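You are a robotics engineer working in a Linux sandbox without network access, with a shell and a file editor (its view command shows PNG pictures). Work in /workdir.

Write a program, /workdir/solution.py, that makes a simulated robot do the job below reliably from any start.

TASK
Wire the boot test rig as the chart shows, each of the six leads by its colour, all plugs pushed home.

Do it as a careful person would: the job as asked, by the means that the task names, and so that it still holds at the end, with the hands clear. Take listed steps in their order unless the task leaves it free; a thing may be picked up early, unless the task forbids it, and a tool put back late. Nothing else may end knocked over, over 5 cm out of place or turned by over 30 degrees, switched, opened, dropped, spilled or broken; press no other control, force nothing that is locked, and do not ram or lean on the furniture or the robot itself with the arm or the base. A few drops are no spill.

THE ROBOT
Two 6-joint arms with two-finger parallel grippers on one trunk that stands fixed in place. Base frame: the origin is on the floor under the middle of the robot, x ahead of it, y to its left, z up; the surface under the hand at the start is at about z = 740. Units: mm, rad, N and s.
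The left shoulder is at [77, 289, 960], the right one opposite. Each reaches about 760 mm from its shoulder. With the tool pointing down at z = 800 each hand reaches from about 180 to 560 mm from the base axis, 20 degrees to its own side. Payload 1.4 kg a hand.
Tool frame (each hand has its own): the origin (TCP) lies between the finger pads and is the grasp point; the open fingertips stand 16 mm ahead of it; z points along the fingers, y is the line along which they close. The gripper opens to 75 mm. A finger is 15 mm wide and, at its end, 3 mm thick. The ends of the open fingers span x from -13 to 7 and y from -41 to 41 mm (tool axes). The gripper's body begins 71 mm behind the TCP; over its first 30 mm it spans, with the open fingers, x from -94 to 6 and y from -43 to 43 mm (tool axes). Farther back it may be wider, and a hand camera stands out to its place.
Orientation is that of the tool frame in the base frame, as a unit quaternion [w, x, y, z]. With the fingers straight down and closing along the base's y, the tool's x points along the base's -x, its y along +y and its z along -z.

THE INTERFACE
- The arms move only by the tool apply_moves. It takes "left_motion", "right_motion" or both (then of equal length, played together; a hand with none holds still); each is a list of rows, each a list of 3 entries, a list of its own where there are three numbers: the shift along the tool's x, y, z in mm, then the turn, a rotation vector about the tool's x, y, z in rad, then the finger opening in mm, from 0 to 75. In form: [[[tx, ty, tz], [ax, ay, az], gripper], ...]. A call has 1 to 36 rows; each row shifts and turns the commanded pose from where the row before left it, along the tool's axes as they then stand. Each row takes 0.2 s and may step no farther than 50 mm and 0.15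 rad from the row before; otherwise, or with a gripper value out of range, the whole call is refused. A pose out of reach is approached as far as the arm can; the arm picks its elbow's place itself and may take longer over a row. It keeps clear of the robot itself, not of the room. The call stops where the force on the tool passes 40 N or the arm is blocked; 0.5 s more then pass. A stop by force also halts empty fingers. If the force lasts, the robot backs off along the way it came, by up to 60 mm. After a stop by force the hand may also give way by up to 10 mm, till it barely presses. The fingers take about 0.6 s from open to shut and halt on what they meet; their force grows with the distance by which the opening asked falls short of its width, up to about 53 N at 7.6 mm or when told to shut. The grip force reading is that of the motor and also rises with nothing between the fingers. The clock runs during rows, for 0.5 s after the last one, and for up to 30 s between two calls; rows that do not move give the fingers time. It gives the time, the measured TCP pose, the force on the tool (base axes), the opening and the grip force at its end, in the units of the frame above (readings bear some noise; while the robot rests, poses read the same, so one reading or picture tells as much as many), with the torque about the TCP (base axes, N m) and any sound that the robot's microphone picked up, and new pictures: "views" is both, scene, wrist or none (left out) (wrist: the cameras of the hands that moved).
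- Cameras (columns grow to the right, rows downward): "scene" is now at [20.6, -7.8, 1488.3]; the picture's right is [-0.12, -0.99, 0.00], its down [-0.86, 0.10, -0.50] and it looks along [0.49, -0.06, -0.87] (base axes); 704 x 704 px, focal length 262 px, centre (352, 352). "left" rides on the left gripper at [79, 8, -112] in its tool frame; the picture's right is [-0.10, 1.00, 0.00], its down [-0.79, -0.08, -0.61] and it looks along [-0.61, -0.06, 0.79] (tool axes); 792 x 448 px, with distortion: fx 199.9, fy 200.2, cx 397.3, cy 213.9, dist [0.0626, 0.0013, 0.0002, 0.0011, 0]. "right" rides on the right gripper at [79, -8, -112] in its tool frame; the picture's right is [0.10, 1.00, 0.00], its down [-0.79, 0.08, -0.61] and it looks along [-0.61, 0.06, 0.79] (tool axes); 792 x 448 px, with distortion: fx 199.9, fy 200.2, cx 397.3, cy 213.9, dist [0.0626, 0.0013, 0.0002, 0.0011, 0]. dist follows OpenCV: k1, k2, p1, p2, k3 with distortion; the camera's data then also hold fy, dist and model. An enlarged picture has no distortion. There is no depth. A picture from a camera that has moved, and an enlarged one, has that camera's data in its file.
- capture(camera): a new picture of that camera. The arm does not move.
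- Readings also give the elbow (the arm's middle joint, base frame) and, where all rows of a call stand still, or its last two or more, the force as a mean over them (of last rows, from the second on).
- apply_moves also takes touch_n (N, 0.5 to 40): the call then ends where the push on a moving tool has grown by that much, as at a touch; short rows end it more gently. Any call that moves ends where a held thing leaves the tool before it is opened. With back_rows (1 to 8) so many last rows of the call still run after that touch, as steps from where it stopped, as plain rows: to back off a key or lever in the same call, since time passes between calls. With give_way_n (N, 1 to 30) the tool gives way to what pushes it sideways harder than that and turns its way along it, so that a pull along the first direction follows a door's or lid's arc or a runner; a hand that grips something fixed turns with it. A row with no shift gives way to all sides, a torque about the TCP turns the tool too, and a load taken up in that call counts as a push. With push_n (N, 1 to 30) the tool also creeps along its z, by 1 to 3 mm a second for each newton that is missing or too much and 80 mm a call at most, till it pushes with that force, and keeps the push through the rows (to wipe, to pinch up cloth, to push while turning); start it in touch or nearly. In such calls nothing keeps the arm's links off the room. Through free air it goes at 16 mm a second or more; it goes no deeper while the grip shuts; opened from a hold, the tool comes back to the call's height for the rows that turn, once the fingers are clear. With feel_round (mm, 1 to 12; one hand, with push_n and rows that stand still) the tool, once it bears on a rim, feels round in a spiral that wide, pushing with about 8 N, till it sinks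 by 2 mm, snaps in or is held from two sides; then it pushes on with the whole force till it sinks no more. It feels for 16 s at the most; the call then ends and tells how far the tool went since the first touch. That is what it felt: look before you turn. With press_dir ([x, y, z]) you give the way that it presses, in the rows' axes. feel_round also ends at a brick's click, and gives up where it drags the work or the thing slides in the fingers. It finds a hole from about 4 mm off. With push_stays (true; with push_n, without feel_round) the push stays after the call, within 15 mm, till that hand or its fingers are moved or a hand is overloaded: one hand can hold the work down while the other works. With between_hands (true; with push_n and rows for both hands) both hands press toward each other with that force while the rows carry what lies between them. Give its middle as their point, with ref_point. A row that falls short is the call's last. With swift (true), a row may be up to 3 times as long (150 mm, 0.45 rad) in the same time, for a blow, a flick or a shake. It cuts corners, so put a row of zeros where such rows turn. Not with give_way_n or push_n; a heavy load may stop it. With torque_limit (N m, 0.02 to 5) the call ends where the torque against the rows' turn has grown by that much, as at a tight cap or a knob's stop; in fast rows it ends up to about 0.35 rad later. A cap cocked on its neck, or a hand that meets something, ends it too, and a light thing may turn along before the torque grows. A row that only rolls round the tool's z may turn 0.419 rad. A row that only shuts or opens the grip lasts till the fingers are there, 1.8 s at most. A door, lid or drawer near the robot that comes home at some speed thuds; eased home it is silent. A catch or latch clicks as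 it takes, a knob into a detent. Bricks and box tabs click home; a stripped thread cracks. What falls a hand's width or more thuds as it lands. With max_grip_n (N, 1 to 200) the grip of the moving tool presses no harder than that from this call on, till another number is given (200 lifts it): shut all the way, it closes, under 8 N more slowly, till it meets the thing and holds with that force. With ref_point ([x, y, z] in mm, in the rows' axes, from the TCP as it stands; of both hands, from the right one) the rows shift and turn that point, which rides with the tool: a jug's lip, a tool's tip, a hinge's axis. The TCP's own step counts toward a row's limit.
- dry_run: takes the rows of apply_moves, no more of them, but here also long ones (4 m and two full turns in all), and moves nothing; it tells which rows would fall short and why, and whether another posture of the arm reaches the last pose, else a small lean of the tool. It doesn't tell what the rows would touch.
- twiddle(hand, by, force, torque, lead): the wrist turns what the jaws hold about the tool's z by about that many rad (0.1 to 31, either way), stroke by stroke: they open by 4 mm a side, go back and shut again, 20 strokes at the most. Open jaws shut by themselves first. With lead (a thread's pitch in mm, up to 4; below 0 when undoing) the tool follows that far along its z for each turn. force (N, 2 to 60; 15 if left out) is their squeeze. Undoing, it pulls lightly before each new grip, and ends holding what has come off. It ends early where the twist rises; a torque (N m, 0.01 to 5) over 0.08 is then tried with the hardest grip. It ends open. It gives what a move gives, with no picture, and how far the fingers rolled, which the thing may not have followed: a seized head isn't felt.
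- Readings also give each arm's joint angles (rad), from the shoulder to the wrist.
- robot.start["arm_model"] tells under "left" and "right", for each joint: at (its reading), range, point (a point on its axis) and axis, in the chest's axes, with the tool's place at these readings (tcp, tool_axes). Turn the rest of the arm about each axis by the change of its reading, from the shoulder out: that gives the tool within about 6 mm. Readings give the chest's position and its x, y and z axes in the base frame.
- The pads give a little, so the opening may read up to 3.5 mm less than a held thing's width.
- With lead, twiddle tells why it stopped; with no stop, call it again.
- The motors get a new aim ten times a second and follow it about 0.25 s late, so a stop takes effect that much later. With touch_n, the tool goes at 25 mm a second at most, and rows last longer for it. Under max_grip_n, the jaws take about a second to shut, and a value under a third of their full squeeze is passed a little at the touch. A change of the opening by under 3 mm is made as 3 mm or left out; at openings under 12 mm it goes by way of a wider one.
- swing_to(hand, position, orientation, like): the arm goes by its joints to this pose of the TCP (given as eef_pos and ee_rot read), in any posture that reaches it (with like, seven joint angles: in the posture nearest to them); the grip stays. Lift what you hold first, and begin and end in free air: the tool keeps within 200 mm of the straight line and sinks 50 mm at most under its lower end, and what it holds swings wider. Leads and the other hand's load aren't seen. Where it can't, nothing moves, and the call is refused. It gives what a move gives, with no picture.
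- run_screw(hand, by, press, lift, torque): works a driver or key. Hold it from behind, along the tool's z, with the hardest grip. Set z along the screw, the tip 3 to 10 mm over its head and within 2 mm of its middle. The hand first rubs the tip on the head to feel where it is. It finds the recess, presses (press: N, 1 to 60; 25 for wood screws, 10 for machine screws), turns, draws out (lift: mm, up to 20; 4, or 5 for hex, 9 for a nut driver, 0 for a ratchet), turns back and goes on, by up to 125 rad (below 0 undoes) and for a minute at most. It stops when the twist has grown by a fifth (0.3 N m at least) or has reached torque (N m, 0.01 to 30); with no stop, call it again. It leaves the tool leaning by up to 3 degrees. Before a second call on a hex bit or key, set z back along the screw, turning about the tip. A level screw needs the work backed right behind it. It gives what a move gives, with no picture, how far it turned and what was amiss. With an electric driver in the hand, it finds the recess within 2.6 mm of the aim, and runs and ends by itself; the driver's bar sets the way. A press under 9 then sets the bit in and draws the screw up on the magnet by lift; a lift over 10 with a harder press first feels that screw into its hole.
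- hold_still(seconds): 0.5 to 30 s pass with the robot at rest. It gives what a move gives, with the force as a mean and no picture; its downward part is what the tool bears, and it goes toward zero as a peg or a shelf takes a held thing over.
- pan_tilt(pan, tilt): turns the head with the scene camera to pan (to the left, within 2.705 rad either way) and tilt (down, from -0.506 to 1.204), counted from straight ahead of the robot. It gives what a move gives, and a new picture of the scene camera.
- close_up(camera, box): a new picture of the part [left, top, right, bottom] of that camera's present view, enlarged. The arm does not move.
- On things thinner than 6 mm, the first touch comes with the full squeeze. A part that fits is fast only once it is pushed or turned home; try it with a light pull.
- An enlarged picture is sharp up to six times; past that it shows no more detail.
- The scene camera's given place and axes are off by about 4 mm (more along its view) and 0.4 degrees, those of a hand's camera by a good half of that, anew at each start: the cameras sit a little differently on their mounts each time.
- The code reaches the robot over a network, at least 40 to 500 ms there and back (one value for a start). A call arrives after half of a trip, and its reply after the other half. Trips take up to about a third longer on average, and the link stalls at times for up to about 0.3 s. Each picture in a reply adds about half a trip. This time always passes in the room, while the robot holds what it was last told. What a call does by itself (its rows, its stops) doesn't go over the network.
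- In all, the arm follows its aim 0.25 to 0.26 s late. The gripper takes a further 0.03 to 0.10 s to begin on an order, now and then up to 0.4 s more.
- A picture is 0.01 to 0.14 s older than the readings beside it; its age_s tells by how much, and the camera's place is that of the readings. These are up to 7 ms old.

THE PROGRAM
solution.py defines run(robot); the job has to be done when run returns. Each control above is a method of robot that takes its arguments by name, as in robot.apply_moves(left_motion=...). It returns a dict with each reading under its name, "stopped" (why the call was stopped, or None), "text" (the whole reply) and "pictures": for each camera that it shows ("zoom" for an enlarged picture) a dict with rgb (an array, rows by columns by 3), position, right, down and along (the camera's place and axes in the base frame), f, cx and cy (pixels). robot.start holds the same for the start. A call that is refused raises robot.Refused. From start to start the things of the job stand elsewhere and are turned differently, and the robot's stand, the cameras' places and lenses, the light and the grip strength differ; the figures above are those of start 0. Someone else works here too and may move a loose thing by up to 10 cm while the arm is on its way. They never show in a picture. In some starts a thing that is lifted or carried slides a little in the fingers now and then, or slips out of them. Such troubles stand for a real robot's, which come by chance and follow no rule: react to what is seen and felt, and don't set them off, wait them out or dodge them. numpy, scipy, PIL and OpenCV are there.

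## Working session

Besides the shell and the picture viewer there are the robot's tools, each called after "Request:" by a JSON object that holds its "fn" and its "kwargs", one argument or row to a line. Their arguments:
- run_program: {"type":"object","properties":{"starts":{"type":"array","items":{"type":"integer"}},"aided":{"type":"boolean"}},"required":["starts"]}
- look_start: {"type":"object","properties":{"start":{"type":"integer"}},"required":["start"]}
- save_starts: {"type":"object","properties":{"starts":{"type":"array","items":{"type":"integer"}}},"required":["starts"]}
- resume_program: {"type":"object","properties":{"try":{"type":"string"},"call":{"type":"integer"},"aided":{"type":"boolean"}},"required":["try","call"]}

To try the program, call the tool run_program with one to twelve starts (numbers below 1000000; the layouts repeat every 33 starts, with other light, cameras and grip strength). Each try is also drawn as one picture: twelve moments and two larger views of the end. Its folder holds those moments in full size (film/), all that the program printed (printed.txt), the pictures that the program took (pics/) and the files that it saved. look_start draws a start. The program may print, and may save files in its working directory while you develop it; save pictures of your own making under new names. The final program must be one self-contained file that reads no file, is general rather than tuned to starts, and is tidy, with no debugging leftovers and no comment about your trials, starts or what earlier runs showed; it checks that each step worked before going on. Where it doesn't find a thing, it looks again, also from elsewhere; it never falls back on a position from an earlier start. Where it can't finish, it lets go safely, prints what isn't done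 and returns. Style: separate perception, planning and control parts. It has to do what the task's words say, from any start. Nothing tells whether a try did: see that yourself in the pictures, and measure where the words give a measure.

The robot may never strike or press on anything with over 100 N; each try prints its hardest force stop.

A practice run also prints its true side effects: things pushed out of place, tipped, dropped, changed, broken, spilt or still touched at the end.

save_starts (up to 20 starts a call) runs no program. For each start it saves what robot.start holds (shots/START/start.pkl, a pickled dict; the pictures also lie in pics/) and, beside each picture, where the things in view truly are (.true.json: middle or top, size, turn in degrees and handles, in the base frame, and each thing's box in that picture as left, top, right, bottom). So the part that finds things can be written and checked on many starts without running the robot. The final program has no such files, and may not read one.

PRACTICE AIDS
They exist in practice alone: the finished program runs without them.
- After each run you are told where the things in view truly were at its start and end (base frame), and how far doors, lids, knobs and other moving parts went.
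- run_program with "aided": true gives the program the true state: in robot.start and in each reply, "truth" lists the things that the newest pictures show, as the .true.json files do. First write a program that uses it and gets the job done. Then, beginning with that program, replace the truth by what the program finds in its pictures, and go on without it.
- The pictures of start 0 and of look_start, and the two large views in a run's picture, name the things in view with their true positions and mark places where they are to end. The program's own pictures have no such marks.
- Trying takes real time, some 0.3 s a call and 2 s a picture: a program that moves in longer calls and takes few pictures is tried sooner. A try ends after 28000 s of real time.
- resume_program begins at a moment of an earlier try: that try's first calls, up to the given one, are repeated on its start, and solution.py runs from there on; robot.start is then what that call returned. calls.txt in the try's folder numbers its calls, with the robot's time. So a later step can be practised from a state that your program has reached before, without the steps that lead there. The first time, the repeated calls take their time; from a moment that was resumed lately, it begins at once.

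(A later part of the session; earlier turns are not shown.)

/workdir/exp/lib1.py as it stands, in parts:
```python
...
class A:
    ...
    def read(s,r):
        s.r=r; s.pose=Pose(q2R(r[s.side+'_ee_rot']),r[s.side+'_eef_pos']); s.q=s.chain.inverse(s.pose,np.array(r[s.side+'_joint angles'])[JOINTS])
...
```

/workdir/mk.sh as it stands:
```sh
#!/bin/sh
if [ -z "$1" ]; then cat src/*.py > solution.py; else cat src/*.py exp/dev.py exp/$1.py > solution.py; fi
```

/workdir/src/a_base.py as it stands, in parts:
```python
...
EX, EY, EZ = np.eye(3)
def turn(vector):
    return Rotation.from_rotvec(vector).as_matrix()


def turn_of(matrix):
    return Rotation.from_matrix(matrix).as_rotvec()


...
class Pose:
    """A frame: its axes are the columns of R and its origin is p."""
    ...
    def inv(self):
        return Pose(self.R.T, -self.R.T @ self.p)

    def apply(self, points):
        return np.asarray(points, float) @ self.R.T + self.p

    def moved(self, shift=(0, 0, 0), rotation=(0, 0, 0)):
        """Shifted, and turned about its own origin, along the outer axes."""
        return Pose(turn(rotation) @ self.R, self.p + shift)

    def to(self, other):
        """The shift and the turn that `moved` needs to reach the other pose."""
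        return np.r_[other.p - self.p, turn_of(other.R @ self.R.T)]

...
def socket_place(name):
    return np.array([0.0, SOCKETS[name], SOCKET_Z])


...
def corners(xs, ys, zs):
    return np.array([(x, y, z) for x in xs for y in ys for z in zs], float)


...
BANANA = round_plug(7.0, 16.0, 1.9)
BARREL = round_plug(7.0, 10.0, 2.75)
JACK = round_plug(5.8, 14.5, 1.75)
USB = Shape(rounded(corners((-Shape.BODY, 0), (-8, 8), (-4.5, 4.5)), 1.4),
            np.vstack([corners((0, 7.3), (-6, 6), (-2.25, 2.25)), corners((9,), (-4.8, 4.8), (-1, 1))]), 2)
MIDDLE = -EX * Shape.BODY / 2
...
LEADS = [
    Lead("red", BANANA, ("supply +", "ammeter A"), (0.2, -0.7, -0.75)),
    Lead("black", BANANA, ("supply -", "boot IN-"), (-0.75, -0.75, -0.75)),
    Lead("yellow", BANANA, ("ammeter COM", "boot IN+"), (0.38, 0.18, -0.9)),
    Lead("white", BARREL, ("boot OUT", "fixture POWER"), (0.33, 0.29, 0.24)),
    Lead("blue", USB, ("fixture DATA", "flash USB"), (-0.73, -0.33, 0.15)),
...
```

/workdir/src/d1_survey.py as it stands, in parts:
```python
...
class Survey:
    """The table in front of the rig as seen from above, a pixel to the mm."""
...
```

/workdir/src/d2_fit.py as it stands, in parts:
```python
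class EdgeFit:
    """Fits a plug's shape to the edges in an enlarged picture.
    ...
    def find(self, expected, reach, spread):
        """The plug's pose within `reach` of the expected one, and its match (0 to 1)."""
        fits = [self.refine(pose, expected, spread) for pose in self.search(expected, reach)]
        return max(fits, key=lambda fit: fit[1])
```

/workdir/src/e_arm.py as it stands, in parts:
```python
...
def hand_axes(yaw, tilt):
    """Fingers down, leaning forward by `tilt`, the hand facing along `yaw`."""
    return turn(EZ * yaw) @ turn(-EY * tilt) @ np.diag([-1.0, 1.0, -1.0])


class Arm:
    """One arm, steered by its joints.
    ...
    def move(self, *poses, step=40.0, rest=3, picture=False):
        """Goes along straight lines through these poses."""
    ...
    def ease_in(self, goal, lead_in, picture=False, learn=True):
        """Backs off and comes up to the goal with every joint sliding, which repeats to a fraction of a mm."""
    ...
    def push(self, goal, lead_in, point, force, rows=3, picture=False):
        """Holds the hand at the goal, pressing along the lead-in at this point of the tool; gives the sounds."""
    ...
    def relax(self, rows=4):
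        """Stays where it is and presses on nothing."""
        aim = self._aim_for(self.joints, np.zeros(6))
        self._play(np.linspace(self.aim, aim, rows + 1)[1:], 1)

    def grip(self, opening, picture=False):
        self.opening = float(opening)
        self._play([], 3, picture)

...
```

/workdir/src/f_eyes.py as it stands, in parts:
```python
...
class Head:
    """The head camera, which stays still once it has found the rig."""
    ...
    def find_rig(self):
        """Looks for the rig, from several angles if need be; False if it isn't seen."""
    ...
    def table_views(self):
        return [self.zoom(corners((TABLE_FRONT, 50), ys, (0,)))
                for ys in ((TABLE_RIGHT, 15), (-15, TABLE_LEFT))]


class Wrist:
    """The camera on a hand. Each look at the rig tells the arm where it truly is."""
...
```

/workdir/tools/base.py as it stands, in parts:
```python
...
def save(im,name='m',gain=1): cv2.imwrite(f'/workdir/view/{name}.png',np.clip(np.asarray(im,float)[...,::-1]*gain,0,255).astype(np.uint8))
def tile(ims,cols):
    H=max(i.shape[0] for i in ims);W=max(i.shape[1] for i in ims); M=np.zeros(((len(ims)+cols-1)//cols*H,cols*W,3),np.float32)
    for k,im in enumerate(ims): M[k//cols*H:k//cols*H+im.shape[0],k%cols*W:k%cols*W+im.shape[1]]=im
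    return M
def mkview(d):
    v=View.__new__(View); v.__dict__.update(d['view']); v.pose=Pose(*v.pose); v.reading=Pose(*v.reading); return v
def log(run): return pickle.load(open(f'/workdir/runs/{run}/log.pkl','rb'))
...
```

```bash
cd /workdir && cat > src/g_hand.py <<'EOF'


class Failed(Exception):
    """A step did not work out."""


def lying(shape, place, yaw):
    """The pose of a plug that lies flat on the table."""
    return Pose(turn(EZ * yaw), (*place[:2], shape.height / 2))


def grasp_of(shape, tilt):
    """The hand's pose in the frame of the plug, with the fingers' ends level with its underside."""
    axes = hand_axes(0.0, tilt)
    return Pose(axes, (-22.0, 0.0, -shape.height / 2 - (axes @ (4.0, 0.0, 16.0))[2]))


class Hand:
    """What one arm does with a plug, each step checked with its camera."""

    MATCH = 0.55

    def __init__(self, robot, side):
        self.arm = Arm(robot, side)
        self.wrist = Wrist(self.arm)
        self.shape = self.held = None
        self.centre = 0.0

    def park(self):
        place = (360.0, 300.0 if self.arm.side == "left" else -300.0, 1080.0)
        self.arm.move(self.arm.rig.inv() @ Pose(hand_axes(0.0, 0.35), place))

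    def _fit(self, view, expected, reach, spread):
        shape = self.shape
        zoom = self.wrist.zoom(view, expected.apply(corners((-45, shape.pin + 5), (-14, 14), (-10, 10))))
        return EdgeFit(zoom, shape).find(expected, reach, spread)

    def _see_held(self):
        """Finds the plug between the fingers."""
        view, _ = self.wrist.look()
        pose, match = self._fit(view, self.arm.pose @ self.held, (6, 3, 3, 0.2, 0.2, 0.02), (6, 3, 3, 0.3, 0.2, 0.03))
        if match < self.MATCH:
            raise Failed("the plug doesn't show between the fingers")
        self.held = self.arm.pose.inv() @ pose

    def pick(self, plug, tilt):
        arm, shape = self.arm, plug.lead.shape
        self.shape, grasp = shape, grasp_of(shape, tilt).moved(-self.centre * EY)
        arm.opening = shape.width + 15
        above = plug.pose @ grasp
        if self.wrist.located_at is None:
            arm.move(above.moved(130 * EZ), picture=True)
            self.wrist.look()
        arm.move(above.moved(90 * EZ), above.moved(32 * EZ), picture=True)
        view, _ = self.wrist.look()
        pose, match = self._fit(view, plug.pose, (8, 8, 2, 0.1, 0.05, 0.25), (20, 20, 2, 0.3, 0.1, 1))
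        if match < self.MATCH:
            raise Failed("the plug isn't where it was")
        level = Pose(turn(EZ * pose.yaw), pose.apply(MIDDLE)) @ Pose(None, -MIDDLE)
        goal = level @ grasp
        arm.move(goal.moved(14 * EZ), goal.moved(-3.5 * EZ), step=15)
        arm.grip(0)
        if abs(arm.width + 1 - shape.width) > 2.2:
            raise Failed("the fingers hold something else")
        self.held = grasp.inv()
        arm.move(goal.moved(25 * EZ), step=15, picture=True)
        self._see_held()
        self.centre = (grasp_of(shape, tilt) @ self.held).p[1]

    def _at(self, socket, depth):
        """The hand's pose that has the pin's tip this deep in the socket."""
        roll = 0.0 if self.shape is USB else math.atan2(self.held.R[1, 2], self.held.R[1, 1])
        return Pose(turn(-EX * roll), socket + (depth - self.shape.pin) * EX) @ self.held.inv()

    def _tip(self):
        return (self.arm.pose @ self.held).apply(EX * self.shape.pin)

    def _line_up(self, socket):
        for _ in range(7):
            self.arm.ease_in(self._at(socket, -3.0), 10 * EX, picture=True)
            self.wrist.look()
            if np.linalg.norm((self._tip() - socket)[1:]) < 0.7:
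                return
        raise Failed("the pin doesn't come in line with the socket")

    def _press(self, socket):
        tip = self.held.apply(EX * self.shape.pin)
        for force in (2, 5, 9, 13, 17, 21, 25, 29):
            depth = min(self._tip()[0] + 4, self.shape.pin)
            if self.arm.push(self._at(socket, depth), 10 * EX, tip, force):
                return True
            if force >= 9 and self._tip()[0] < 3.5:
                return False
        return False

    def plug_in(self, socket):
        arm = self.arm
        front = self._at(socket, -20.0)
        here = arm.pose
        arm.move(here.moved((front.p[2] + 30 - here.p[2]) * EZ), front.moved(30 * EZ), front, step=25, picture=True)
        for _ in range(3):
            self._see_held()
            self._line_up(socket)
            if self._press(socket):
                break
            arm.relax()
            arm.move(self._at(socket, -14.0), step=10, picture=True)
        else:
            raise Failed("the plug doesn't go in")
        arm.relax()
        arm.grip(self.shape.width + 14)
        arm.move(arm.pose.moved((-8, 0, 30)), step=15, picture=True)
        view, _ = self.wrist.look()
        pose, match = self._fit(view, Pose(None, socket), (5, 1, 1, 0.5, 0.03, 0.03), (8, 0.4, 0.4, 1, 0.03, 0.03))
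        arm.move(arm.pose.moved((-20, 0, 70)), rest=0)
        return match > self.MATCH and pose.p[0] > -1.0
EOF
cat > exp/dev.py <<'EOF'

import pickle, functools
np.set_printoptions(precision=2,suppress=True,linewidth=200)
LOG=[]; OUT=open('trace.txt','w')
def say(*a): print(*a,file=OUT,flush=True)
def pp(P): return (P.R,P.p)
def keep(tag,**kw): LOG.append(dict(kw,tag=tag))
def keepview(tag,v,**kw):
    d=dict(vars(v),pose=pp(v.pose),reading=pp(v.reading)); d['rgb']=cv2.imencode('.jpg',v.rgb,[cv2.IMWRITE_JPEG_QUALITY,97,cv2.IMWRITE_JPEG_SAMPLING_FACTOR,cv2.IMWRITE_JPEG_SAMPLING_FACTOR_444])[1]
    keep(tag,view=d,**kw)
def dump(): pickle.dump(LOG,open('log.pkl','wb'))
def hook(cls,name):
    def deco(f):
        old=getattr(cls,name); setattr(cls,name,lambda self,*a,**k:f(old,self,*a,**k))
    return deco
SH={BANANA:'banana',BARREL:'barrel',JACK:'jack',USB:'usb'}
@hook(Wrist,'look')
def _(old,w,*A,**K):
    a=w.arm; before=a.pose; v,ok=old(w,*A,**K); d=before.to(a.pose)
    say(f'    look#{len(LOG)} t={a.reply["time_s"]} ok={ok} p={a.pose.p} corr={d[:3]} {np.degrees(d[3:])} w={a.width}')
    keepview('look',v,ok=ok,side=a.side,tool=pp(a.pose),width=a.width,mount=pp(w.mount),q=a.q,aim=a.aim,joints=a.joints,slack=a.slack.copy()); return v,ok
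@hook(EdgeFit,'find')
def _(old,e,expected,*A,**K):
    r=old(e,expected,*A,**K); d=expected.inv()@r[0]
    say(f'    fit#{len(LOG)} {SH[e.shape]} m={r[1]:.2f} p={r[0].p} d={d.p} {np.degrees(turn_of(d.R))}')
    keepview('fit',e.view,shape=SH[e.shape],expected=pp(expected),found=pp(r[0]),match=r[1],args=A); return r
@hook(Head,'find_rig')
def _(old,h):
    r=old(h)
    if r: keepview('scene',h.view,rig=pp(h.rig),faces=h.rig_map.faces)
    return r
@hook(Survey,'__init__')
def _(old,s,views,*A,**K):
    n=len(LOG)
    for v in views: keepview('table',v)
    old(s,views,*A,**K); say(f'survey#{n}',' '.join(f'{p.lead.name[:3]}({p.pose.p[0]:.0f},{p.pose.p[1]:.0f},{math.degrees(p.pose.yaw):.0f};{p.score:.2f})' for p in s.plugs))
@hook(Arm,'push')
def _(old,a,goal,lead_in,point,force,*A,**K):
    r=old(a,goal,lead_in,point,force,*A,**K); d=goal.to(a.pose)
    say(f'    push {force} tip={a.pose.apply(point)} rot={np.degrees(d[3:])} f={a.reply[a.side+"_wrist_force"]} {r}'); return r
@hook(Arm,'ease_in')
def _(old,a,goal,*A,**K):
    r=old(a,goal,*A,**K); keep('ease',goal=pp(goal),side=a.side); a.goal=goal; return r
@hook(Hand,'_line_up')
def _(old,h,socket,*A,**K):
    look=h.wrist.look
    def spy(*A,**K):
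        r=look(*A,**K); say('      tip err',h._tip()-socket,np.degrees(h.arm.goal.to(h.arm.pose)[3:])); return r
    h.wrist.look=spy
    try: return old(h,socket,*A,**K)
    finally: del h.wrist.look
def setup(robot):
    hands={s:Hand(robot,s) for s in('left','right')}
    for h in hands.values(): h.park()
    head=Head(robot); assert head.find_rig()
    for h in hands.values(): h.arm.rig=head.rig; h.wrist.rig_map=head.rig_map
    return hands,head
EOF
cat > exp/e12.py <<'EOF'
def run(robot):
  try:
    hands,head=setup(robot)
    for name in ('white','yellow','blue','black','green','red'):
        lead=[l for l in LEADS if l.name==name][0]; todo=list(lead.sockets); h=hands['left' if name in('red','black','yellow') else 'right']
        for k in range(4):
            if not todo: break
            S=Survey(head.table_views()); plugs=sorted([p for p in S.plugs if p.lead is lead],key=lambda p:-p.pose.p[1])
            if not plugs: break
            p,sock=min(zip(plugs,todo),key=lambda ps:np.linalg.norm(ps[0].pose.p-socket_place(ps[1])))
            say('==',name,sock)
            try:
                h.pick(p,0.52); ok=h.plug_in(socket_place(sock)); say('  done',ok); print(name,sock,ok); todo.remove(sock)
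            except (Failed,Halted) as e:
                say('  failed',e); print(name,sock,e); h.arm.grip(30); h.arm.move(h.arm.pose.moved([-20,0,80]))
            h.park()
  finally: dump()
EOF
sed -i "s/v.__dict__.update(d\['view'\]);/v.__dict__.update(d['view']); v.rgb=v.rgb if v.rgb.ndim==3 else cv2.imdecode(v.rgb,1);/" tools/base.py; ./mk.sh e12
```

```text
(no output)
```

Request:
{"fn": "run_program", "kwargs": {
  "starts": [0]
}}

```text
start 0: the program crashed; ended at 659 s after 270 calls; force stops 0; side effects: none; picture: runs/016_start0/film.png
truly, at the start (base frame, mm): red lead middle [319.0, 253.0, 744.0]; red plug middle [395.0, 315.0, 746.0], turned -68.0 degrees; red plug middle [417.0, 259.0, 746.0], turned -70.0 degrees; black lead middle [295.0, 204.0, 743.0]; black plug middle [394.0, 197.0, 746.0], turned -110.0 degrees; black plug middle [372.0, 142.0, 746.0], turned -112.0 degrees; yellow lead middle [337.0, 38.0, 742.0]; yellow plug middle [433.0, 58.0, 746.0], turned -96.0 degrees; yellow plug middle [427.0, -2.0, 746.0], turned -96.0 degrees; white lead middle [336.0, -83.0, 742.0]; white plug middle [424.0, -46.0, 746.0], turned -86.0 degrees; white plug middle [428.0, -106.0, 746.0], turned -86.0 degrees; blue lead middle [270.0, -268.0, 742.0]; blue plug middle [354.0, -223.0, 744.0], turned -80.0 degrees; blue plug middle [365.0, -282.0, 744.0], turned -80.0 degrees; green lead middle [290.0, -416.0, 742.0]
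truly, at the end (base frame, mm): red lead middle [319.0, 254.0, 744.0]; red plug middle [395.0, 315.0, 746.0], turned -68.0 degrees; red plug middle [417.0, 259.0, 746.0], turned -70.0 degrees; black lead middle [356.0, 239.0, 752.0]; black plug middle [482.0, 255.0, 774.0], turned -90.0 degrees; black plug middle [375.0, 136.0, 747.0], turned -134.0 degrees; yellow lead middle [394.0, 64.0, 756.0]; yellow plug middle [482.0, 126.0, 774.0], turned -90.0 degrees; yellow plug middle [482.0, 10.0, 774.0], turned -90.0 degrees; white lead middle [387.0, -72.0, 757.0]; white plug middle [473.0, -38.0, 773.0], turned -91.0 degrees; white plug middle [478.0, -103.0, 774.0], turned -90.0 degrees; blue lead middle [364.0, -305.0, 753.0]; blue plug middle [367.0, -212.0, 744.0], turned -32.0 degrees; blue plug middle [478.0, -285.0, 773.0], turned -90.0 degrees; green lead middle [290.0, -416.0, 742.0]
white fixture POWER False
white boot OUT the pin doesn't come in line with the socket
white boot OUT the plug doesn't go in
white boot OUT the plug isn't where it was
yellow boot IN+ the pin doesn't come in line with the socket
yellow boot IN+ True
yellow ammeter COM True
blue flash USB stopped in row 6 (right hand): the arm was blocked; the commanded pose is now the measured one
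blue flash USB the plug isn't where it was
blue flash USB the plug isn't where it was
blue flash USB the plug isn't where it was
black supply - True
black boot IN- the plug isn't where it was
black boot IN- the plug isn't where it was
black boot IN- stopped in row 7 (left hand): the arm was blocked (hand on something outside); the commanded pose is now the measured one
Traceback (most recent call last):
  File "solution.py", line 1146, in run
    h.park()
    ~~~~~~^^
  File "solution.py", line 988, in park
    self.arm.move(self.arm.rig.inv() @ Pose(hand_axes(0.0, 0.35), place))
    ~~~~~~~~~~~~~^^^^^^^^^^^^^^^^^^^^^^^^^^^^^^^^^^^^^^^^^^^^^^^^^^^^^^^^
  File "solution.py", line 832, in move
    self._play(aims, rest, picture)
    ~~~~~~~~~~^^^^^^^^^^^^^^^^^^^^^
  File "solution.py", line 800, in _play
    raise Halted(self.reply["stopped"])
<run_path>.Halted: stopped in row 16 (left hand): the arm was blocked (hand on something outside); the commanded pose is now the measured one
```

```bash
cd /workdir; sed 's/  */ /g' runs/016_start0/trace.txt | cut -c1-150 | head -135
```

```text
survey#1 red(-62,299,20;0.83) red(-84,354,20;0.83) bla(-109,172,-20;0.69) bla(-86,228,-20;0.66) yel(-52,32,-4;0.83) yel(-46,92,-4;0.83) whi(-51,-10,4;
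== white fixture POWER
 look#3 t=19.0 ok=True p=[-71.89 -79.98 136.42] corr=[-4.41 -7.02 -7.78] [-1.06 3.53 1.62] w=29.5
 look#4 t=22.9 ok=True p=[-66.6 -72.51 49.38] corr=[ 2.13 -0.32 0.89] [-0.04 -0.1 0.04] w=29.5
 fit#5 barrel m=0.95 p=[-50.49 -69.93 5.74] d=[-3.27 1.03 -0.32] [-0.06 -0.33 0.25]
 look#6 t=31.8 ok=True p=[-74.78 -72.43 37.43] corr=[-0.54 -0.09 -0.82] [0.14 0.09 0.01] w=13.0
 fit#7 barrel m=0.83 p=[-50.46 -72.08 27.15] d=[ 2.32 -1.44 -0.37] [-0.2 -0.67 0.16]
 look#8 t=36.4 ok=True p=[-52.8 -64.81 43.13] corr=[0.76 0.55 1.36] [-0.01 -0.04 0.04] w=13.0
 fit#9 barrel m=0.82 p=[-28.62 -66.44 32.84] d=[-0.07 -0.01 0.05] [ 0.01 -0.03 0.01]
 look#11 t=40.8 ok=True p=[-41.22 -67.17 41.38] corr=[-0.33 0.38 0.46] [-0.15 0.18 -0.04] w=13.0
 tip err [-7.46 -0.76 -3.59] [-0.43 0.93 0.03]
 look#13 t=44.3 ok=True p=[-36.92 -65.96 44.18] corr=[ 0.02 -0.02 -0.28] [ 0.02 0.07 -0.02] w=13.0
 tip err [-2.99 0.43 -0.26] [-0.07 0.01 -0.12]
 push 2 tip=[ 2.08 -69.12 33.7 ] rot=[0.02 0.15 0.1 ] f=[-3.6, -1.0, 0.3] 
 push 5 tip=[ 4.27 -70.24 33.08] rot=[-0.53 0.65 0.22] f=[-9.7, -1.9, 0.3] 
 push 9 tip=[ 7.5 -70.98 33.16] rot=[-0.6 0.51 0.39] f=[-11.5, -2.3, -0.2] heard: snap
 look#14 t=57.6 ok=True p=[-33.87 -64.76 72.85] corr=[-0.66 0.11 -0.85] [-0.02 0.03 0.05] w=27.7
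 fit#15 barrel m=0.92 p=[ -1.16 -68.08 34.03] d=[-1.16 -0.08 0.03] [-0.5 0.06 0.27]
 done False
survey#16 red(-62,299,20;0.83) red(-84,354,20;0.83) bla(-109,172,-20;0.69) bla(-86,228,-20;0.66) yel(-46,92,-4;0.83) yel(-52,32,-4;0.83) whi(-49,-6,8;
== white boot OUT
 look#18 t=72.0 ok=True p=[-71.21 -3.01 50.07] corr=[ 0.93 -2.07 0.2 ] [ 0.04 -0.15 -0.06] w=27.7
 fit#19 barrel m=0.95 p=[-53.13 -6.19 6.71] d=[-3.8 0.83 0.65] [-15.7 -0.2 0.16]
 look#20 t=80.7 ok=True p=[-75.54 -7.69 41.58] corr=[-0.59 -0.34 -0.75] [-0.19 0.03 0.02] w=12.2
 fit#21 barrel m=0.84 p=[-53.8 -6.11 31.75] d=[-0.28 -0.04 -0.1 ] [-14.84 -0.22 0.07]
 look#22 t=85.3 ok=True p=[-47.2 0.15 45.8 ] corr=[0.65 1.86 1.27] [ 0.2 -0.22 0.07] w=12.2
 fit#23 barrel m=0.85 p=[-25.69 -1.32 36.11] d=[-0.26 -0.04 0.11] [-0.35 0.05 0.02]
 look#25 t=89.8 ok=True p=[-35.43 -3.92 43.61] corr=[-0.49 0.21 -0.16] [-0.05 0.19 -0.03] w=12.2
 tip err [-4.24 -2.71 -0.39] [-0.26 0.29 -0.37]
 look#27 t=93.3 ok=True p=[-34.35 -1.36 42.82] corr=[ 0.33 -0.04 0.15] [-0.14 0. 0.03] w=12.2
 tip err [-3.13 0.1 -1.11] [-0. 0.14 -0.01]
 look#29 t=96.9 ok=True p=[-33.54 -0.95 44.6 ] corr=[ 0.05 -0.26 0.26] [ 0.14 0.16 -0.07] w=12.2
 tip err [-2.31 0.52 0.7 ] [-0.04 0.09 0.02]
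 look#31 t=100.5 ok=True p=[-33.98 -2.44 43.74] corr=[-0.08 0.19 -0.07] [-0.03 -0.05 0.06] w=12.2
 tip err [-2.75 -1.01 -0.14] [-0.04 0.05 -0.04]
 look#33 t=104.1 ok=True p=[-34.32 -0.64 42.56] corr=[-0.2 0.02 -0.06] [ 0.04 -0. -0.04] w=12.2
 tip err [-3.03 0.84 -1.15] [-0.06 -0.24 0.04]
 look#35 t=107.7 ok=True p=[-34.76 -2.42 44.18] corr=[-0.02 0.04 -0.06] [-0.04 -0.03 0.05] w=12.2
 tip err [-3.56 -0.97 0.2 ] [ 0.23 0.22 -0.1 ]
 look#37 t=111.2 ok=True p=[-33.88 -1.17 43.45] corr=[-0.08 -0.22 -0.02] [ 0. -0.06 -0.11] w=12.2
 tip err [-2.62 0.49 -0.37] [-0.03 -0.05 0.38]
 push 2 tip=[ 1.52 -4.19 33.72] rot=[-0.46 0.34 0.02] f=[-3.8, -0.9, 0.5] 
 push 5 tip=[ 2.18 -4.98 33.31] rot=[-0.71 0.69 -0.01] f=[-8.2, -1.7, 1.7] 
 push 9 tip=[ 2.7 -6.15 33.11] rot=[-0.85 0.77 -0.09] f=[-13.2, -3.2, 1.2] 
 look#38 t=122.9 ok=True p=[-27.4 -1.07 42.21] corr=[-0.2 -0.29 -0.6 ] [-0.09 0.17 0.11] w=12.2
 fit#39 barrel m=0.83 p=[-5.89 -2.84 33.61] d=[-0.37 0.02 0.16] [-2.76 0.1 0.03]
 look#41 t=127.3 ok=True p=[-27.33 -1.28 43.14] corr=[-0.04 0.34 0.23] [ 0. -0.19 -0.1 ] w=12.2
 tip err [ 3.74 -0.03 0.14] [ 0.46 -1.25 -0.65]
 push 2 tip=[ 3.4 -3.99 33.59] rot=[-0.17 0.58 0.44] f=[-5.5, -3.5, 0.2] 
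 push 5 tip=[ 2.93 -4.95 33.19] rot=[-0.7 0.97 0.34] f=[-8.9, -1.7, -1.0] 
 push 9 tip=[ 1.9 -5.8 32.98] rot=[-0.73 1.34 0.29] f=[-10.6, -3.2, -1.1] 
 look#42 t=139.0 ok=True p=[-27.72 -1.13 42.28] corr=[-0.26 -0.62 -0.5 ] [0.05 0.18 0.16] w=12.2
 fit#43 barrel m=0.87 p=[-6.12 -2.93 33.61] d=[ 0.07 -0.02 -0.13] [-1.34 0.22 0.09]
 look#45 t=143.4 ok=True p=[-40.93 -0.72 45.7 ] corr=[0.45 0.45 0.54] [-0.09 -0.13 -0.18] w=12.2
 tip err [-10.06 0.8 1.59] [-0.47 0.79 0.27]
 look#47 t=147.0 ok=True p=[-35.09 -2.22 42.74] corr=[0.36 0.45 0.47] [ 0.08 -0.09 0.06] w=12.2
 tip err [-4.18 -0.86 -1.23] [-0.45 0.54 -0.04]
 look#49 t=150.5 ok=True p=[-32.78 -0.9 44.81] corr=[-0.1 -0.18 -0.04] [ 0.04 -0. -0.02] w=11.9
 tip err [-1.74 0.54 1.23] [ 0.02 -0.2 -0.04]
 look#51 t=154.2 ok=True p=[-36.35 -3.47 42.42] corr=[-0.02 0.01 0.13] [-0.03 0.15 -0.06] w=11.9
 tip err [-5.44 -1.86 -1.56] [-0.19 0.54 0.34]
 look#53 t=157.7 ok=True p=[-32.92 -1.37 44.52] corr=[-0.2 -0.04 -0.19] [-0.05 -0.05 0.08] w=11.9
 tip err [-1.84 0.07 1.1 ] [ 0.36 -0.51 -0.15]
 look#55 t=161.3 ok=True p=[-32.09 0.07 44.68] corr=[0.11 0.04 0.02] [ 0.11 -0.04 0.01] w=11.9
 tip err [-1.03 1.55 1.16] [ 0.35 -0.34 -0.07]
 look#57 t=164.9 ok=True p=[-35.1 -1.88 42.46] corr=[ 0.12 -0.07 0.18] [-0.17 0.02 -0.08] w=11.9
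 tip err [-4.16 -0.46 -1.4 ] [-0.17 0.33 -0.02]
 failed the pin doesn't come in line with the socket
survey#58 red(-62,299,20;0.83) red(-84,354,20;0.83) bla(-109,172,-20;0.69) bla(-86,228,-20;0.66) yel(-52,32,-4;0.83) yel(-46,92,-4;0.83) whi(-7,-1,4;0
== white boot OUT
 look#60 t=182.1 ok=True p=[-48.2 -9.49 38.32] corr=[-0.03 0.03 -0.19] [-0.01 -0.16 0.08] w=29.9
 fit#61 barrel m=0.90 p=[-10.29 -0.69 6.99] d=[-3.04 0.61 0.92] [-8.91 -0.22 0.02]
 look#62 t=190.8 ok=True p=[-37.81 -3.19 38.31] corr=[-0.34 0.31 -0.26] [0.16 0.19 0.02] w=13.0
 fit#63 barrel m=0.81 p=[-9.5 -2.69 27.9 ] d=[6.57 0.04 0.23] [ 0.75 -1.76 0.19]
 look#64 t=195.6 ok=True p=[-59.58 -1.85 41.4 ] corr=[ 0.68 -1.21 0. ] [-0.03 -0.16 0.01] w=13.0
 fit#65 barrel m=0.83 p=[-30.95 -3.3 30.75] d=[ 0.33 0.01 -0.31] [-0.02 0.05 0.02]
 look#67 t=199.9 ok=True p=[-40.2 0.76 43.9 ] corr=[-0.39 0.91 0.24] [-0.02 0.1 0.05] w=13.0
 tip err [-1.7 2.11 -0.47] [ 0.23 -0.54 -0.24]
 look#69 t=203.5 ok=True p=[-41.84 -2.3 45.5 ] corr=[-0.25 -0.42 -0.16] [-0.04 0.08 -0.08] w=13.0
 tip err [-3.43 -0.83 0.76] [ 0.05 0. -0.01]
 look#71 t=207.1 ok=True p=[-40.35 -1.15 44.36] corr=[0.28 0.41 0.31] [ 0.13 -0.05 -0.01] w=13.0
 tip err [-1.98 0.28 -0.53] [-0.22 0.23 0.01]
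 push 2 tip=[ 1.63 -3.95 33.67] rot=[0.02 0.25 0.05] f=[-6.2, -2.6, 0.9] 
 push 5 tip=[ 2.64 -4.99 33.83] rot=[-0.39 0.46 0.11] f=[-9.0, -2.2, 0.5] 
 push 9 tip=[ 3.15 -5.83 33.34] rot=[-0.46 0.57 0.32] f=[-12.6, -1.2, 1.2] 
 look#72 t=218.8 ok=True p=[-34.52 -0.98 42.63] corr=[-0.7 -0.55 -0.97] [-0.03 0.17 0.03] w=13.0
 fit#73 barrel m=0.78 p=[-5.85 -2.96 33.62] d=[-0.44 -0.08 0.2 ] [ 0.15 0.03 -0.04]
 look#75 t=223.2 ok=True p=[-34.35 -1.24 43.9 ] corr=[0.56 0.51 0.69] [-0.1 -0.15 0.06] w=13.0
 tip err [ 3.83 -0.14 0.19] [ 0.49 -1.24 -0.58]
 push 2 tip=[ 3.43 -4.04 33.96] rot=[-0.47 0.87 0.32] f=[-4.4, -1.6, 0.1] 
 push 5 tip=[ 3.11 -4.59 33.86] rot=[-0.69 1. 0.56] f=[-5.6, -1.2, -0.2] 
 push 9 tip=[ 2.36 -5.94 33.45] rot=[-0.88 1.21 0.73] f=[-8.7, -0.8, 0.1] 
 look#76 t=234.8 ok=True p=[-52.85 1.06 51.46] corr=[-0.44 -0.81 -0.87] [ 0.03 -0.03 -0.06] w=13.0
 fit#77 barrel m=0.81 p=[-24.37 -0.35 41.24] d=[ 0.13 0.06 -0.18] [-0.04 0.29 0.02]
 look#79 t=239.2 ok=True p=[-46.08 -0.23 46.6 ] corr=[0.44 0.71 0.78] [ 0.05 -0.01 0.03] w=13.0
 tip err [-8.1 1.55 1.35] [-0.38 1.05 0.59]
 look#81 t=242.8 ok=True p=[-44.22 -3.66 42.17] corr=[0.17 0.19 0.29] [ 0.02 -0.1 -0.07] w=13.0
 tip err [-6.14 -2.23 -2.68] [-0.38 0.47 0.06]
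 look#83 t=246.3 ok=True p=[-40.22 -0.35 45.53] corr=[-0.15 -0.43 -0.53] [-0.08 0.08 0.01] w=13.0
 tip err [-1.99 1.3 1.2 ] [ 0.35 -0.35 0.18]
 look#85 t=249.9 ok=True p=[-39.95 -0.36 45.89] corr=[0.14 0.01 0.1 ] [-0.08 -0.05 0.06] w=13.0
 tip err [-1.76 1.08 1.42] [ 0.11 -0.13 -0.06]
 look#87 t=253.5 ok=True p=[-41.2 -1. 44.44] corr=[-0.08 0.11 0.27] [ 0.15 0.02 -0. ] w=13.0
 tip err [-2.99 0.38 0.05] [-0.26 -0.23 -0.05]
 push 2 tip=[ 1.77 -4.31 33.63] rot=[0.36 0.21 0.19] f=[-5.1, -2.4, 0.5] 
 push 5 tip=[ 2.4 -4.97 33.29] rot=[-0.32 0.71 0.31] f=[-9.4, -2.8, 2.3] 
 push 9 tip=[ 2.97 -5.95 33.4 ] rot=[-0.49 0.67 0.36] f=[-12.3, -2.1, 1.5] 
 failed the plug doesn't go in
survey#88 red(-62,299,20;0.83) red(-84,354,20;0.83) bla(-109,172,-20;0.69) bla(-86,228,-20;0.66) yel(-46,92,-4;0.83) yel(-52,32,-4;0.82) whi(-7,-5,-4;
== white boot OUT
 look#90 t=282.4 ok=True p=[-48.52 -10.01 41.12] corr=[0.45 0.55 0.12] [-0.08 -0.35 0.02] w=29.9
 fit#91 barrel m=0.40 p=[ 9.07 -3.35 6.26] d=[15.54 2.65 0.19] [ 4.58 -3.32 -2.42]
 failed the plug isn't where it was
survey#92 red(-62,299,20;0.83) red(-84,354,20;0.83) bla(-109,172,-20;0.69) bla(-86,228,-20;0.66) yel(-46,92,-4;0.83) yel(-52,32,-4;0.82) whi(-7,-3,0;0
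== yellow boot IN+
 look#94 t=299.4 ok=True p=[-67.07 39.26 139.89] corr=[ 5.93 7.93 -5.6 ] [ 5.24 1.05 -1.85] w=28.4
 look#95 t=303.2 ok=True p=[-74.34 33.84 51.28] corr=[0.09 1.31 2.52] [ 0.03 0.25 -0.03] w=28.4
 fit#96 banana m=0.97 p=[-54.95 32.02 5.68] d=[-2.85 -0.31 -0.38] [-0.3 -0.24 -1.74]
 look#97 t=312.2 ok=True p=[-81.3 37.54 34.27] corr=[-0.53 -0.1 -0.33] [ 0.08 -0.05 -0.04] w=13.0
 fit#98 banana m=0.84 p=[-57.8 37.25 23.01] d=[ 1.59 2. -1.1 ] [-0.23 -0.45 -0.01]
 look#99 t=316.9 ok=True p=[-57.13 42.34 45.28] corr=[ 0.86 -0.68 1.07] [ 0.01 -0.08 0.05] w=13.0
 fit#100 banana m=0.85 p=[-33.95 44.44 34.24] d=[-0.29 -0. 0.09] [-0.05 0.1 -0.02]
 look#102 t=321.3 ok=True p=[-44.73 43.45 42.51] corr=[-0.16 -0.92 -0.06] [-0.03 0.09 -0.02] w=13.0
 tip err [-5.74 0.52 -2.83] [0.31 0.57 0. ]
 look#104 t=324.9 ok=True p=[-42.67 43.36 44.22] corr=[ 0.01 0.18 -0. ] [-0.02 0.08 0.11] w=13.0
 tip err [-3.57 0.46 -0.69] [-0.07 -0.08 0.16]
 look#106 t=328.5 ok=True p=[-41.31 42.89 45.78] corr=[-0.33 -0.43 -0.07] [ 0.03 0. -0.11] w=13.0
 tip err [-2.23 -0.02 0.77] [0.08 0.06 0.1 ]
 look#108 t=332.0 ok=True p=[-42.32 42.36 44.6 ] corr=[0.07 0.07 0.31] [-0.1 -0.03 -0.08] w=13.0
 tip err [-3.21 -0.64 -0.29] [ 0.15 -0.09 -0.06]
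 look#110 t=335.6 ok=True p=[-43.16 44.32 43.89] corr=[ 0.2 0.35 -0.27] [0.12 0.07 0.14] w=13.0
 tip err [-4.07 1.14 -1.13] [-0.05 0.08 -0.26]
 look#112 t=339.1 ok=True p=[-40.2 43.14 46.27] corr=[-0.33 -0.32 0.07] [-0.05 0.09 -0.02] w=13.0
 tip err [-1.1 0.29 1.34] [-0.09 -0.05 0.22]
 look#114 t=342.7 ok=True p=[-42.5 42.62 45.62] corr=[ 0.09 0.09 -0.01] [-0.07 -0.05 0.01] w=13.0
```

View /workdir/runs/016_start0/film.png

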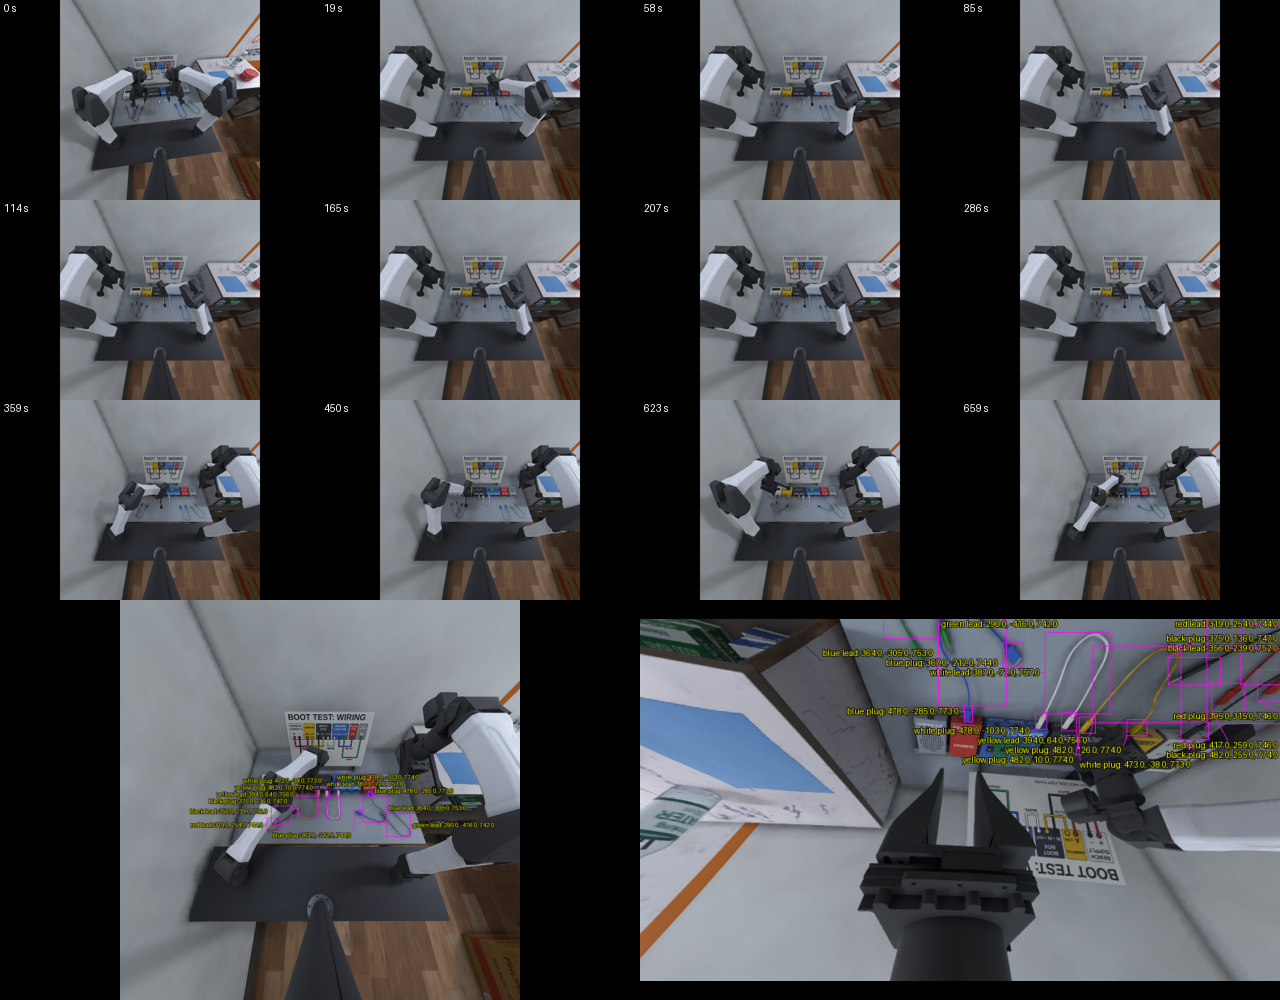

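```bash
cd /workdir && sed 's/  */ /g' runs/016_start0/trace.txt | tail -n +136 | awk '/^survey/{n=split($0,a," "); s=a[1]; for(i=2;i<=n;i++) if(a[i]~/blu|bla/) s=s" "a[i]; print s; next} /look/&&!/False/{last=$0; next} /fit/{print substr(last,1,100)} {print substr($0,1,125)}' | tail -n +14
```

```text
 push 5 tip=[ 9.1 46.57 33.65] rot=[ 0.25 -0.07 0.06] f=[-9.4, 3.0, -0.2] 
 push 9 tip=[12.16 47.64 33.2 ] rot=[ 0.59 0.19 -0.21] f=[-11.9, 2.8, -0.1] 
 push 13 tip=[13.76 48.34 33.03] rot=[ 0.62 0.28 -0.29] f=[-16.1, 1.1, 1.1] heard: snap
 look#127 t=396.7 ok=True p=[-28.89 45.02 72.63] corr=[ 0.01 -0.43 -1.25] [ 0.1 -0.08 0.12] w=27.7
 fit#128 banana m=0.95 p=[-0.42 44.96 34.21] d=[-0.42 -0.04 0.21] [-0.86 -0.18 -0.02]
 done True
survey#129 bla(-109,172,-20;0.69) bla(-86,228,-20;0.66) blu(-124,-185,8;0.78) blu(-113,-245,8;0.75)
== yellow ammeter COM
 look#131 t=411.4 ok=True p=[-62.91 95.18 46.49] corr=[-1.11 1.43 0.55] [-0.21 -0.16 -0.05] w=27.7
 fit#132 banana m=0.66 p=[-42.75 98.25 5.96] d=[-2.05 0.11 -0.11] [-9.69 -0.97 0.13]
 look#133 t=419.9 ok=True p=[-63.09 95.06 39.92] corr=[-0.36 0.21 -0.42] [ 0.02 0.19 -0.08] w=12.2
 fit#134 banana m=0.82 p=[-42.88 98.6 29.94] d=[-1.6 -0.04 -0.22] [-16.49 -0.26 -0.17]
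 look#135 t=424.7 ok=True p=[-55.43 156.85 41.15] corr=[-1.8 -2.81 -0.36] [-0.09 -0.03 0.23] w=12.2
 fit#136 banana m=0.82 p=[-35.12 159.06 31.15] d=[-0.1 0.03 -0.03] [-0.08 0.1 0.1 ]
 tip err [-4.63 -1.61 0.04] [0.04 0.08 0.05]
 tip err [-2.05 0.2 -1.06] [-0.17 0.29 -0.36]
 tip err [-3.19 -0.28 0.62] [ 0.29 -0.06 0.36]
 push 2 tip=[ 1.06 162.28 34.79] rot=[-0.08 -0.02 -0.15] f=[-4.6, 1.7, 0.6] 
 push 5 tip=[ 4.69 162.17 33.32] rot=[ 0.14 -0.02 -0.47] f=[-6.7, 1.6, 1.6] 
 push 9 tip=[ 8.65 162.78 33.34] rot=[ 0.01 -0.18 -0.38] f=[-11.3, 1.1, 0.4] 
 push 13 tip=[ 9.65 163.16 33.12] rot=[ 0.17 -0.09 -0.37] f=[-17.7, 1.7, 0.9] 
 push 17 tip=[ 12.43 163.24 32.75] rot=[ 0.19 0.23 -0.26] f=[-17.8, 0.9, -0.6] heard: snap
 look#143 t=454.2 ok=True p=[-28.44 158.03 74.16] corr=[-0.24 -0.08 -2.04] [ 0.04 -0.02 0.05] w=28.1
 fit#144 banana m=0.97 p=[ -0.49 160.96 34.1 ] d=[-0.49 -0.04 0.1 ] [-18.76 -0.63 -0.06]
 done True
survey#145 bla(-109,172,-20;0.70) bla(-86,228,-20;0.67) blu(-124,-185,8;0.78) blu(-113,-245,8;0.75)
== blue flash USB
 look#147 t=468.0 ok=True p=[-142.01 -245.3 40.37] corr=[ 1.65 2.4 -2.16] [ 0.62 0.71 -0.01] w=29.9
 fit#148 usb m=0.97 p=[-111.67 -245.03 3.58] d=[ 1.58 -0.48 -0.92] [ 0.9 -0.09 2.15]
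 look#149 t=476.6 ok=True p=[-128.82 -246.58 45.52] corr=[-1.77 1.32 -0.34] [ 0.06 -0.02 -0.28] w=15
 fit#150 usb m=0.75 p=[ -94.23 -241.55 32.98] d=[12.69 0.48 -1.85] [ 0.39 -2.77 0.55]
 look#151 t=481.1 ok=True p=[ -60.61 -248.19 47.17] corr=[0.97 0.94 2.75] [ 0.13 -0.18 0.07] w=15.1
 fit#152 usb m=0.69 p=[ -27.44 -249.41 32.9 ] d=[-0.92 -0.06 0.42] [-0.32 0.23 0.1 ]
 tip err [-3.63 0.18 -0.55] [0.03 0.33 0.09]
 push 2 tip=[ 3.42 -250.84 36.47] rot=[-0.35 -0.23 -0.08] f=[-4.0, -0.4, 0.5] 
 push 5 tip=[ 5.23 -250.85 32.71] rot=[-0.28 0.83 -0.33] f=[-8.4, -0.3, 1.6] 
 push 9 tip=[ 5.28 -251.14 32.59] rot=[-0.33 0.98 -0.18] f=[-11.8, -0.7, 1.5] 
 push 13 tip=[ 5.36 -252.03 32.03] rot=[-0.4 1.15 -0.56] f=[-14.7, -0.4, 0.2] 
 push 17 tip=[ 4.27 -251.22 32.09] rot=[-0.41 1.31 -0.63] f=[-17.9, -1.1, -0.5] 
 failed stopped in row 6 (right hand): the arm was blocked; the commanded pose is now the measured one
survey#155 bla(-109,172,-20;0.71) bla(-86,228,-20;0.67) blu(-121,-163,60;0.74) blu(-6,-259,8;0.52)
== blue flash USB
 look#157 t=513.8 ok=True p=[ -33.17 -261.61 50.11] corr=[0.49 0.51 0.71] [ 0.02 -0.32 -0.06] w=29.9
 fit#158 usb m=0.29 p=[ -0.25 -250.21 4.42] d=[ 7.08 7.76 -0.08] [ 5.74 1.71 -1.36]
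 failed the plug isn't where it was
survey#159 bla(-109,172,-20;0.71) bla(-86,228,-20;0.68) blu(-121,-163,60;0.74) blu(-7,-259,4;0.55)
== blue flash USB
 look#161 t=529.5 ok=True p=[ -32.44 -260.75 51.1 ] corr=[-0.04 0.26 -0.04] [ 0.07 -0.05 -0.03] w=29
 fit#162 usb m=0.37 p=[ 2.2 -256.07 4.86] d=[8.9 2.34 0.36] [ -7.8 0.82 -18.3 ]
 failed the plug isn't where it was
survey#163 bla(-109,172,-20;0.70) bla(-86,228,-20;0.67) blu(-121,-163,60;0.74) blu(-6,-259,4;0.55)
== blue flash USB
 look#165 t=545.8 ok=True p=[ -29.82 -259.31 51.67] corr=[ 0.21 -0.21 0.21] [-0.14 -0.18 -0.04] w=29
 fit#166 usb m=0.45 p=[ -3.44 -248.52 6.03] d=[ 3.78 10.29 1.53] [-3.59 0.31 3.64]
 failed the plug isn't where it was
survey#167 bla(-109,172,-20;0.71) bla(-86,228,-20;0.67) blu(-121,-163,60;0.74) blu(-7,-259,4;0.55)
== black supply -
 look#169 t=561.6 ok=True p=[-111.84 230.77 43.75] corr=[-3.89 -3.59 -1.03] [-0.13 0.17 -0.1 ] w=28.
 fit#170 banana m=0.94 p=[-88.7 228.35 5.52] d=[-2.45 -0.27 -0.54] [-0.07 1.5 0.28]
 look#171 t=570.0 ok=True p=[-106.58 234.92 41.25] corr=[-0.12 -0.02 -0.86] [-0.01 0.13 -0.01] w=13.
 fit#172 banana m=0.82 p=[-80.42 227.97 30.8 ] d=[ 4.89 0. -0.93] [0.22 0.44 0.01]
 look#173 t=574.9 ok=True p=[-59.08 287.61 44.02] corr=[ 0.82 -2.66 1.83] [-0.07 0.02 0.01] w=13.0
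 fit#174 banana m=0.81 p=[-31.98 289.77 33.59] d=[ 0.06 0.01 -0.12] [ 0.2 -0.06 0.01]
 tip err [-4.02 0.7 -2.1 ] [0.42 0.18 0.04]
 tip err [-3.3 1. 0.51] [ 0.08 -0.37 0.27]
 tip err [-2.41 0.05 0.13] [-0.25 0.22 -0.22]
 push 2 tip=[ 1.61 291.63 34.62] rot=[ 0.28 -0.11 -0.04] f=[-3.6, 0.2, 1.1] 
 push 5 tip=[ 5.53 290.31 32.73] rot=[ 0.18 0.01 -0.13] f=[-7.6, -0.3, -0.8] 
 push 9 tip=[ 9.78 289.51 32.23] rot=[ 0.25 -0.38 -0.4 ] f=[-9.8, -0.2, -0.6] 
 push 13 tip=[ 10.63 289.4 32.11] rot=[ 0.45 0.15 -0.65] f=[-17.9, 0.1, -1.0] 
 push 17 tip=[ 13.58 288.81 31.61] rot=[ 0.35 -0.09 -0.71] f=[-17.4, -0.2, -3.1] heard: snap
 look#181 t=605.0 ok=True p=[-34.41 290.35 71.21] corr=[-0.53 -0.36 -1.65] [-0.01 0.1 0.08] w=27.7
 fit#182 banana m=0.89 p=[ 0.35 290.1 33.61] d=[ 0.35 0.1 -0.39] [ 0.78 -0.83 -0.31]
 done True
survey#183 bla(-145,190,152;0.62) bla(-107,164,-40;0.62) blu(-121,-163,60;0.74) blu(-7,-259,4;0.55)
== black boot IN-
 look#185 t=618.5 ok=True p=[-127.71 253.63 195.03] corr=[ 5.76 -0.23 -11.5 ] [-1.84 -2.2 5.23] w=27
 fit#186 banana m=0.22 p=[-157.61 185.04 4.91] d=[ 9.36 10.23 -1.16] [-1.33 2.78 10.85]
 failed the plug isn't where it was
survey#187 bla(-107,164,-40;0.62) bla(-144,191,148;0.62) blu(-121,-163,60;0.74) blu(-7,-259,4;0.56)
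== black boot IN-
 look#189 t=638.5 ok=False p=[-120.75 261.64 28.11] corr=[0. 0. 0.] [0. 0. 0.] w=27.7
 look#185 t=618.5 ok=True p=[-127.71 253.63 195.03] corr=[ 5.76 -0.23 -11.5 ] [-1.84 -2.2 5.23] w=27
 fit#190 banana m=0.51 p=[-147.89 189.13 6.48] d=[2.31 3.51 0.42] [ -2.73 -1.01 -13.58]
 failed the plug isn't where it was
survey#191 bla(-65,396,-80;0.71) bla(-107,164,-40;0.62) blu(-121,-163,60;0.74) blu(-7,-259,4;0.55)
== black boot IN-
 failed stopped in row 7 (left hand): the arm was blocked (hand on something outside); the commanded pose is now the measured
```

```bash
cd /workdir && cat > tools/t24.py <<'EOF'
exec(open('tools/base.py').read())
L=log('016_start0')
W=330;H=240; ims=[]
def plot(x,y,c,t):
    im=np.full((H,W,3),255,np.uint8); xl,xh=x.min()-1,x.max()+1; yl,yh=y.min()-1,y.max()+1
    for a,b,k in zip(x,y,c): cv2.circle(im,(int(10+(a-xl)/(xh-xl)*(W-20)),int(H-10-(b-yl)/(yh-yl)*(H-30))),2,(255,0,0) if k else (0,0,255),-1)
    cv2.putText(im,f'{t} x[{xl:.0f},{xh:.0f}] y[{yl:.0f},{yh:.0f}]',(4,12),0,0.42,(0,0,0)); cv2.rectangle(im,(0,0),(W-1,H-1),(0,0,0)); return im
for side in('right','left'):
    D=[d for d in L[:184] if d['tag']=='look' and d['side']==side and d['ok']]
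    q,aim,J=[np.array([d[k] for d in D])*1000 for k in('q','aim','joints')]
    ease=[L[i-1]['tag']=='ease' for i,d in enumerate(L[:184]) if d['tag']=='look' and d['side']==side and d['ok']]
    for j in range(6): ims.append(plot(aim[:,j]-q[:,j],J[:,j]-q[:,j],ease,f'{side} j{j} err vs lead'))
    for j in range(6): ims.append(plot(np.arange(len(D)),aim[:,j]-q[:,j],ease,f'{side} j{j} lead vs n'))
save(tile(ims,6))
EOF
python tools/t24.py
```

```text
(no output)
```

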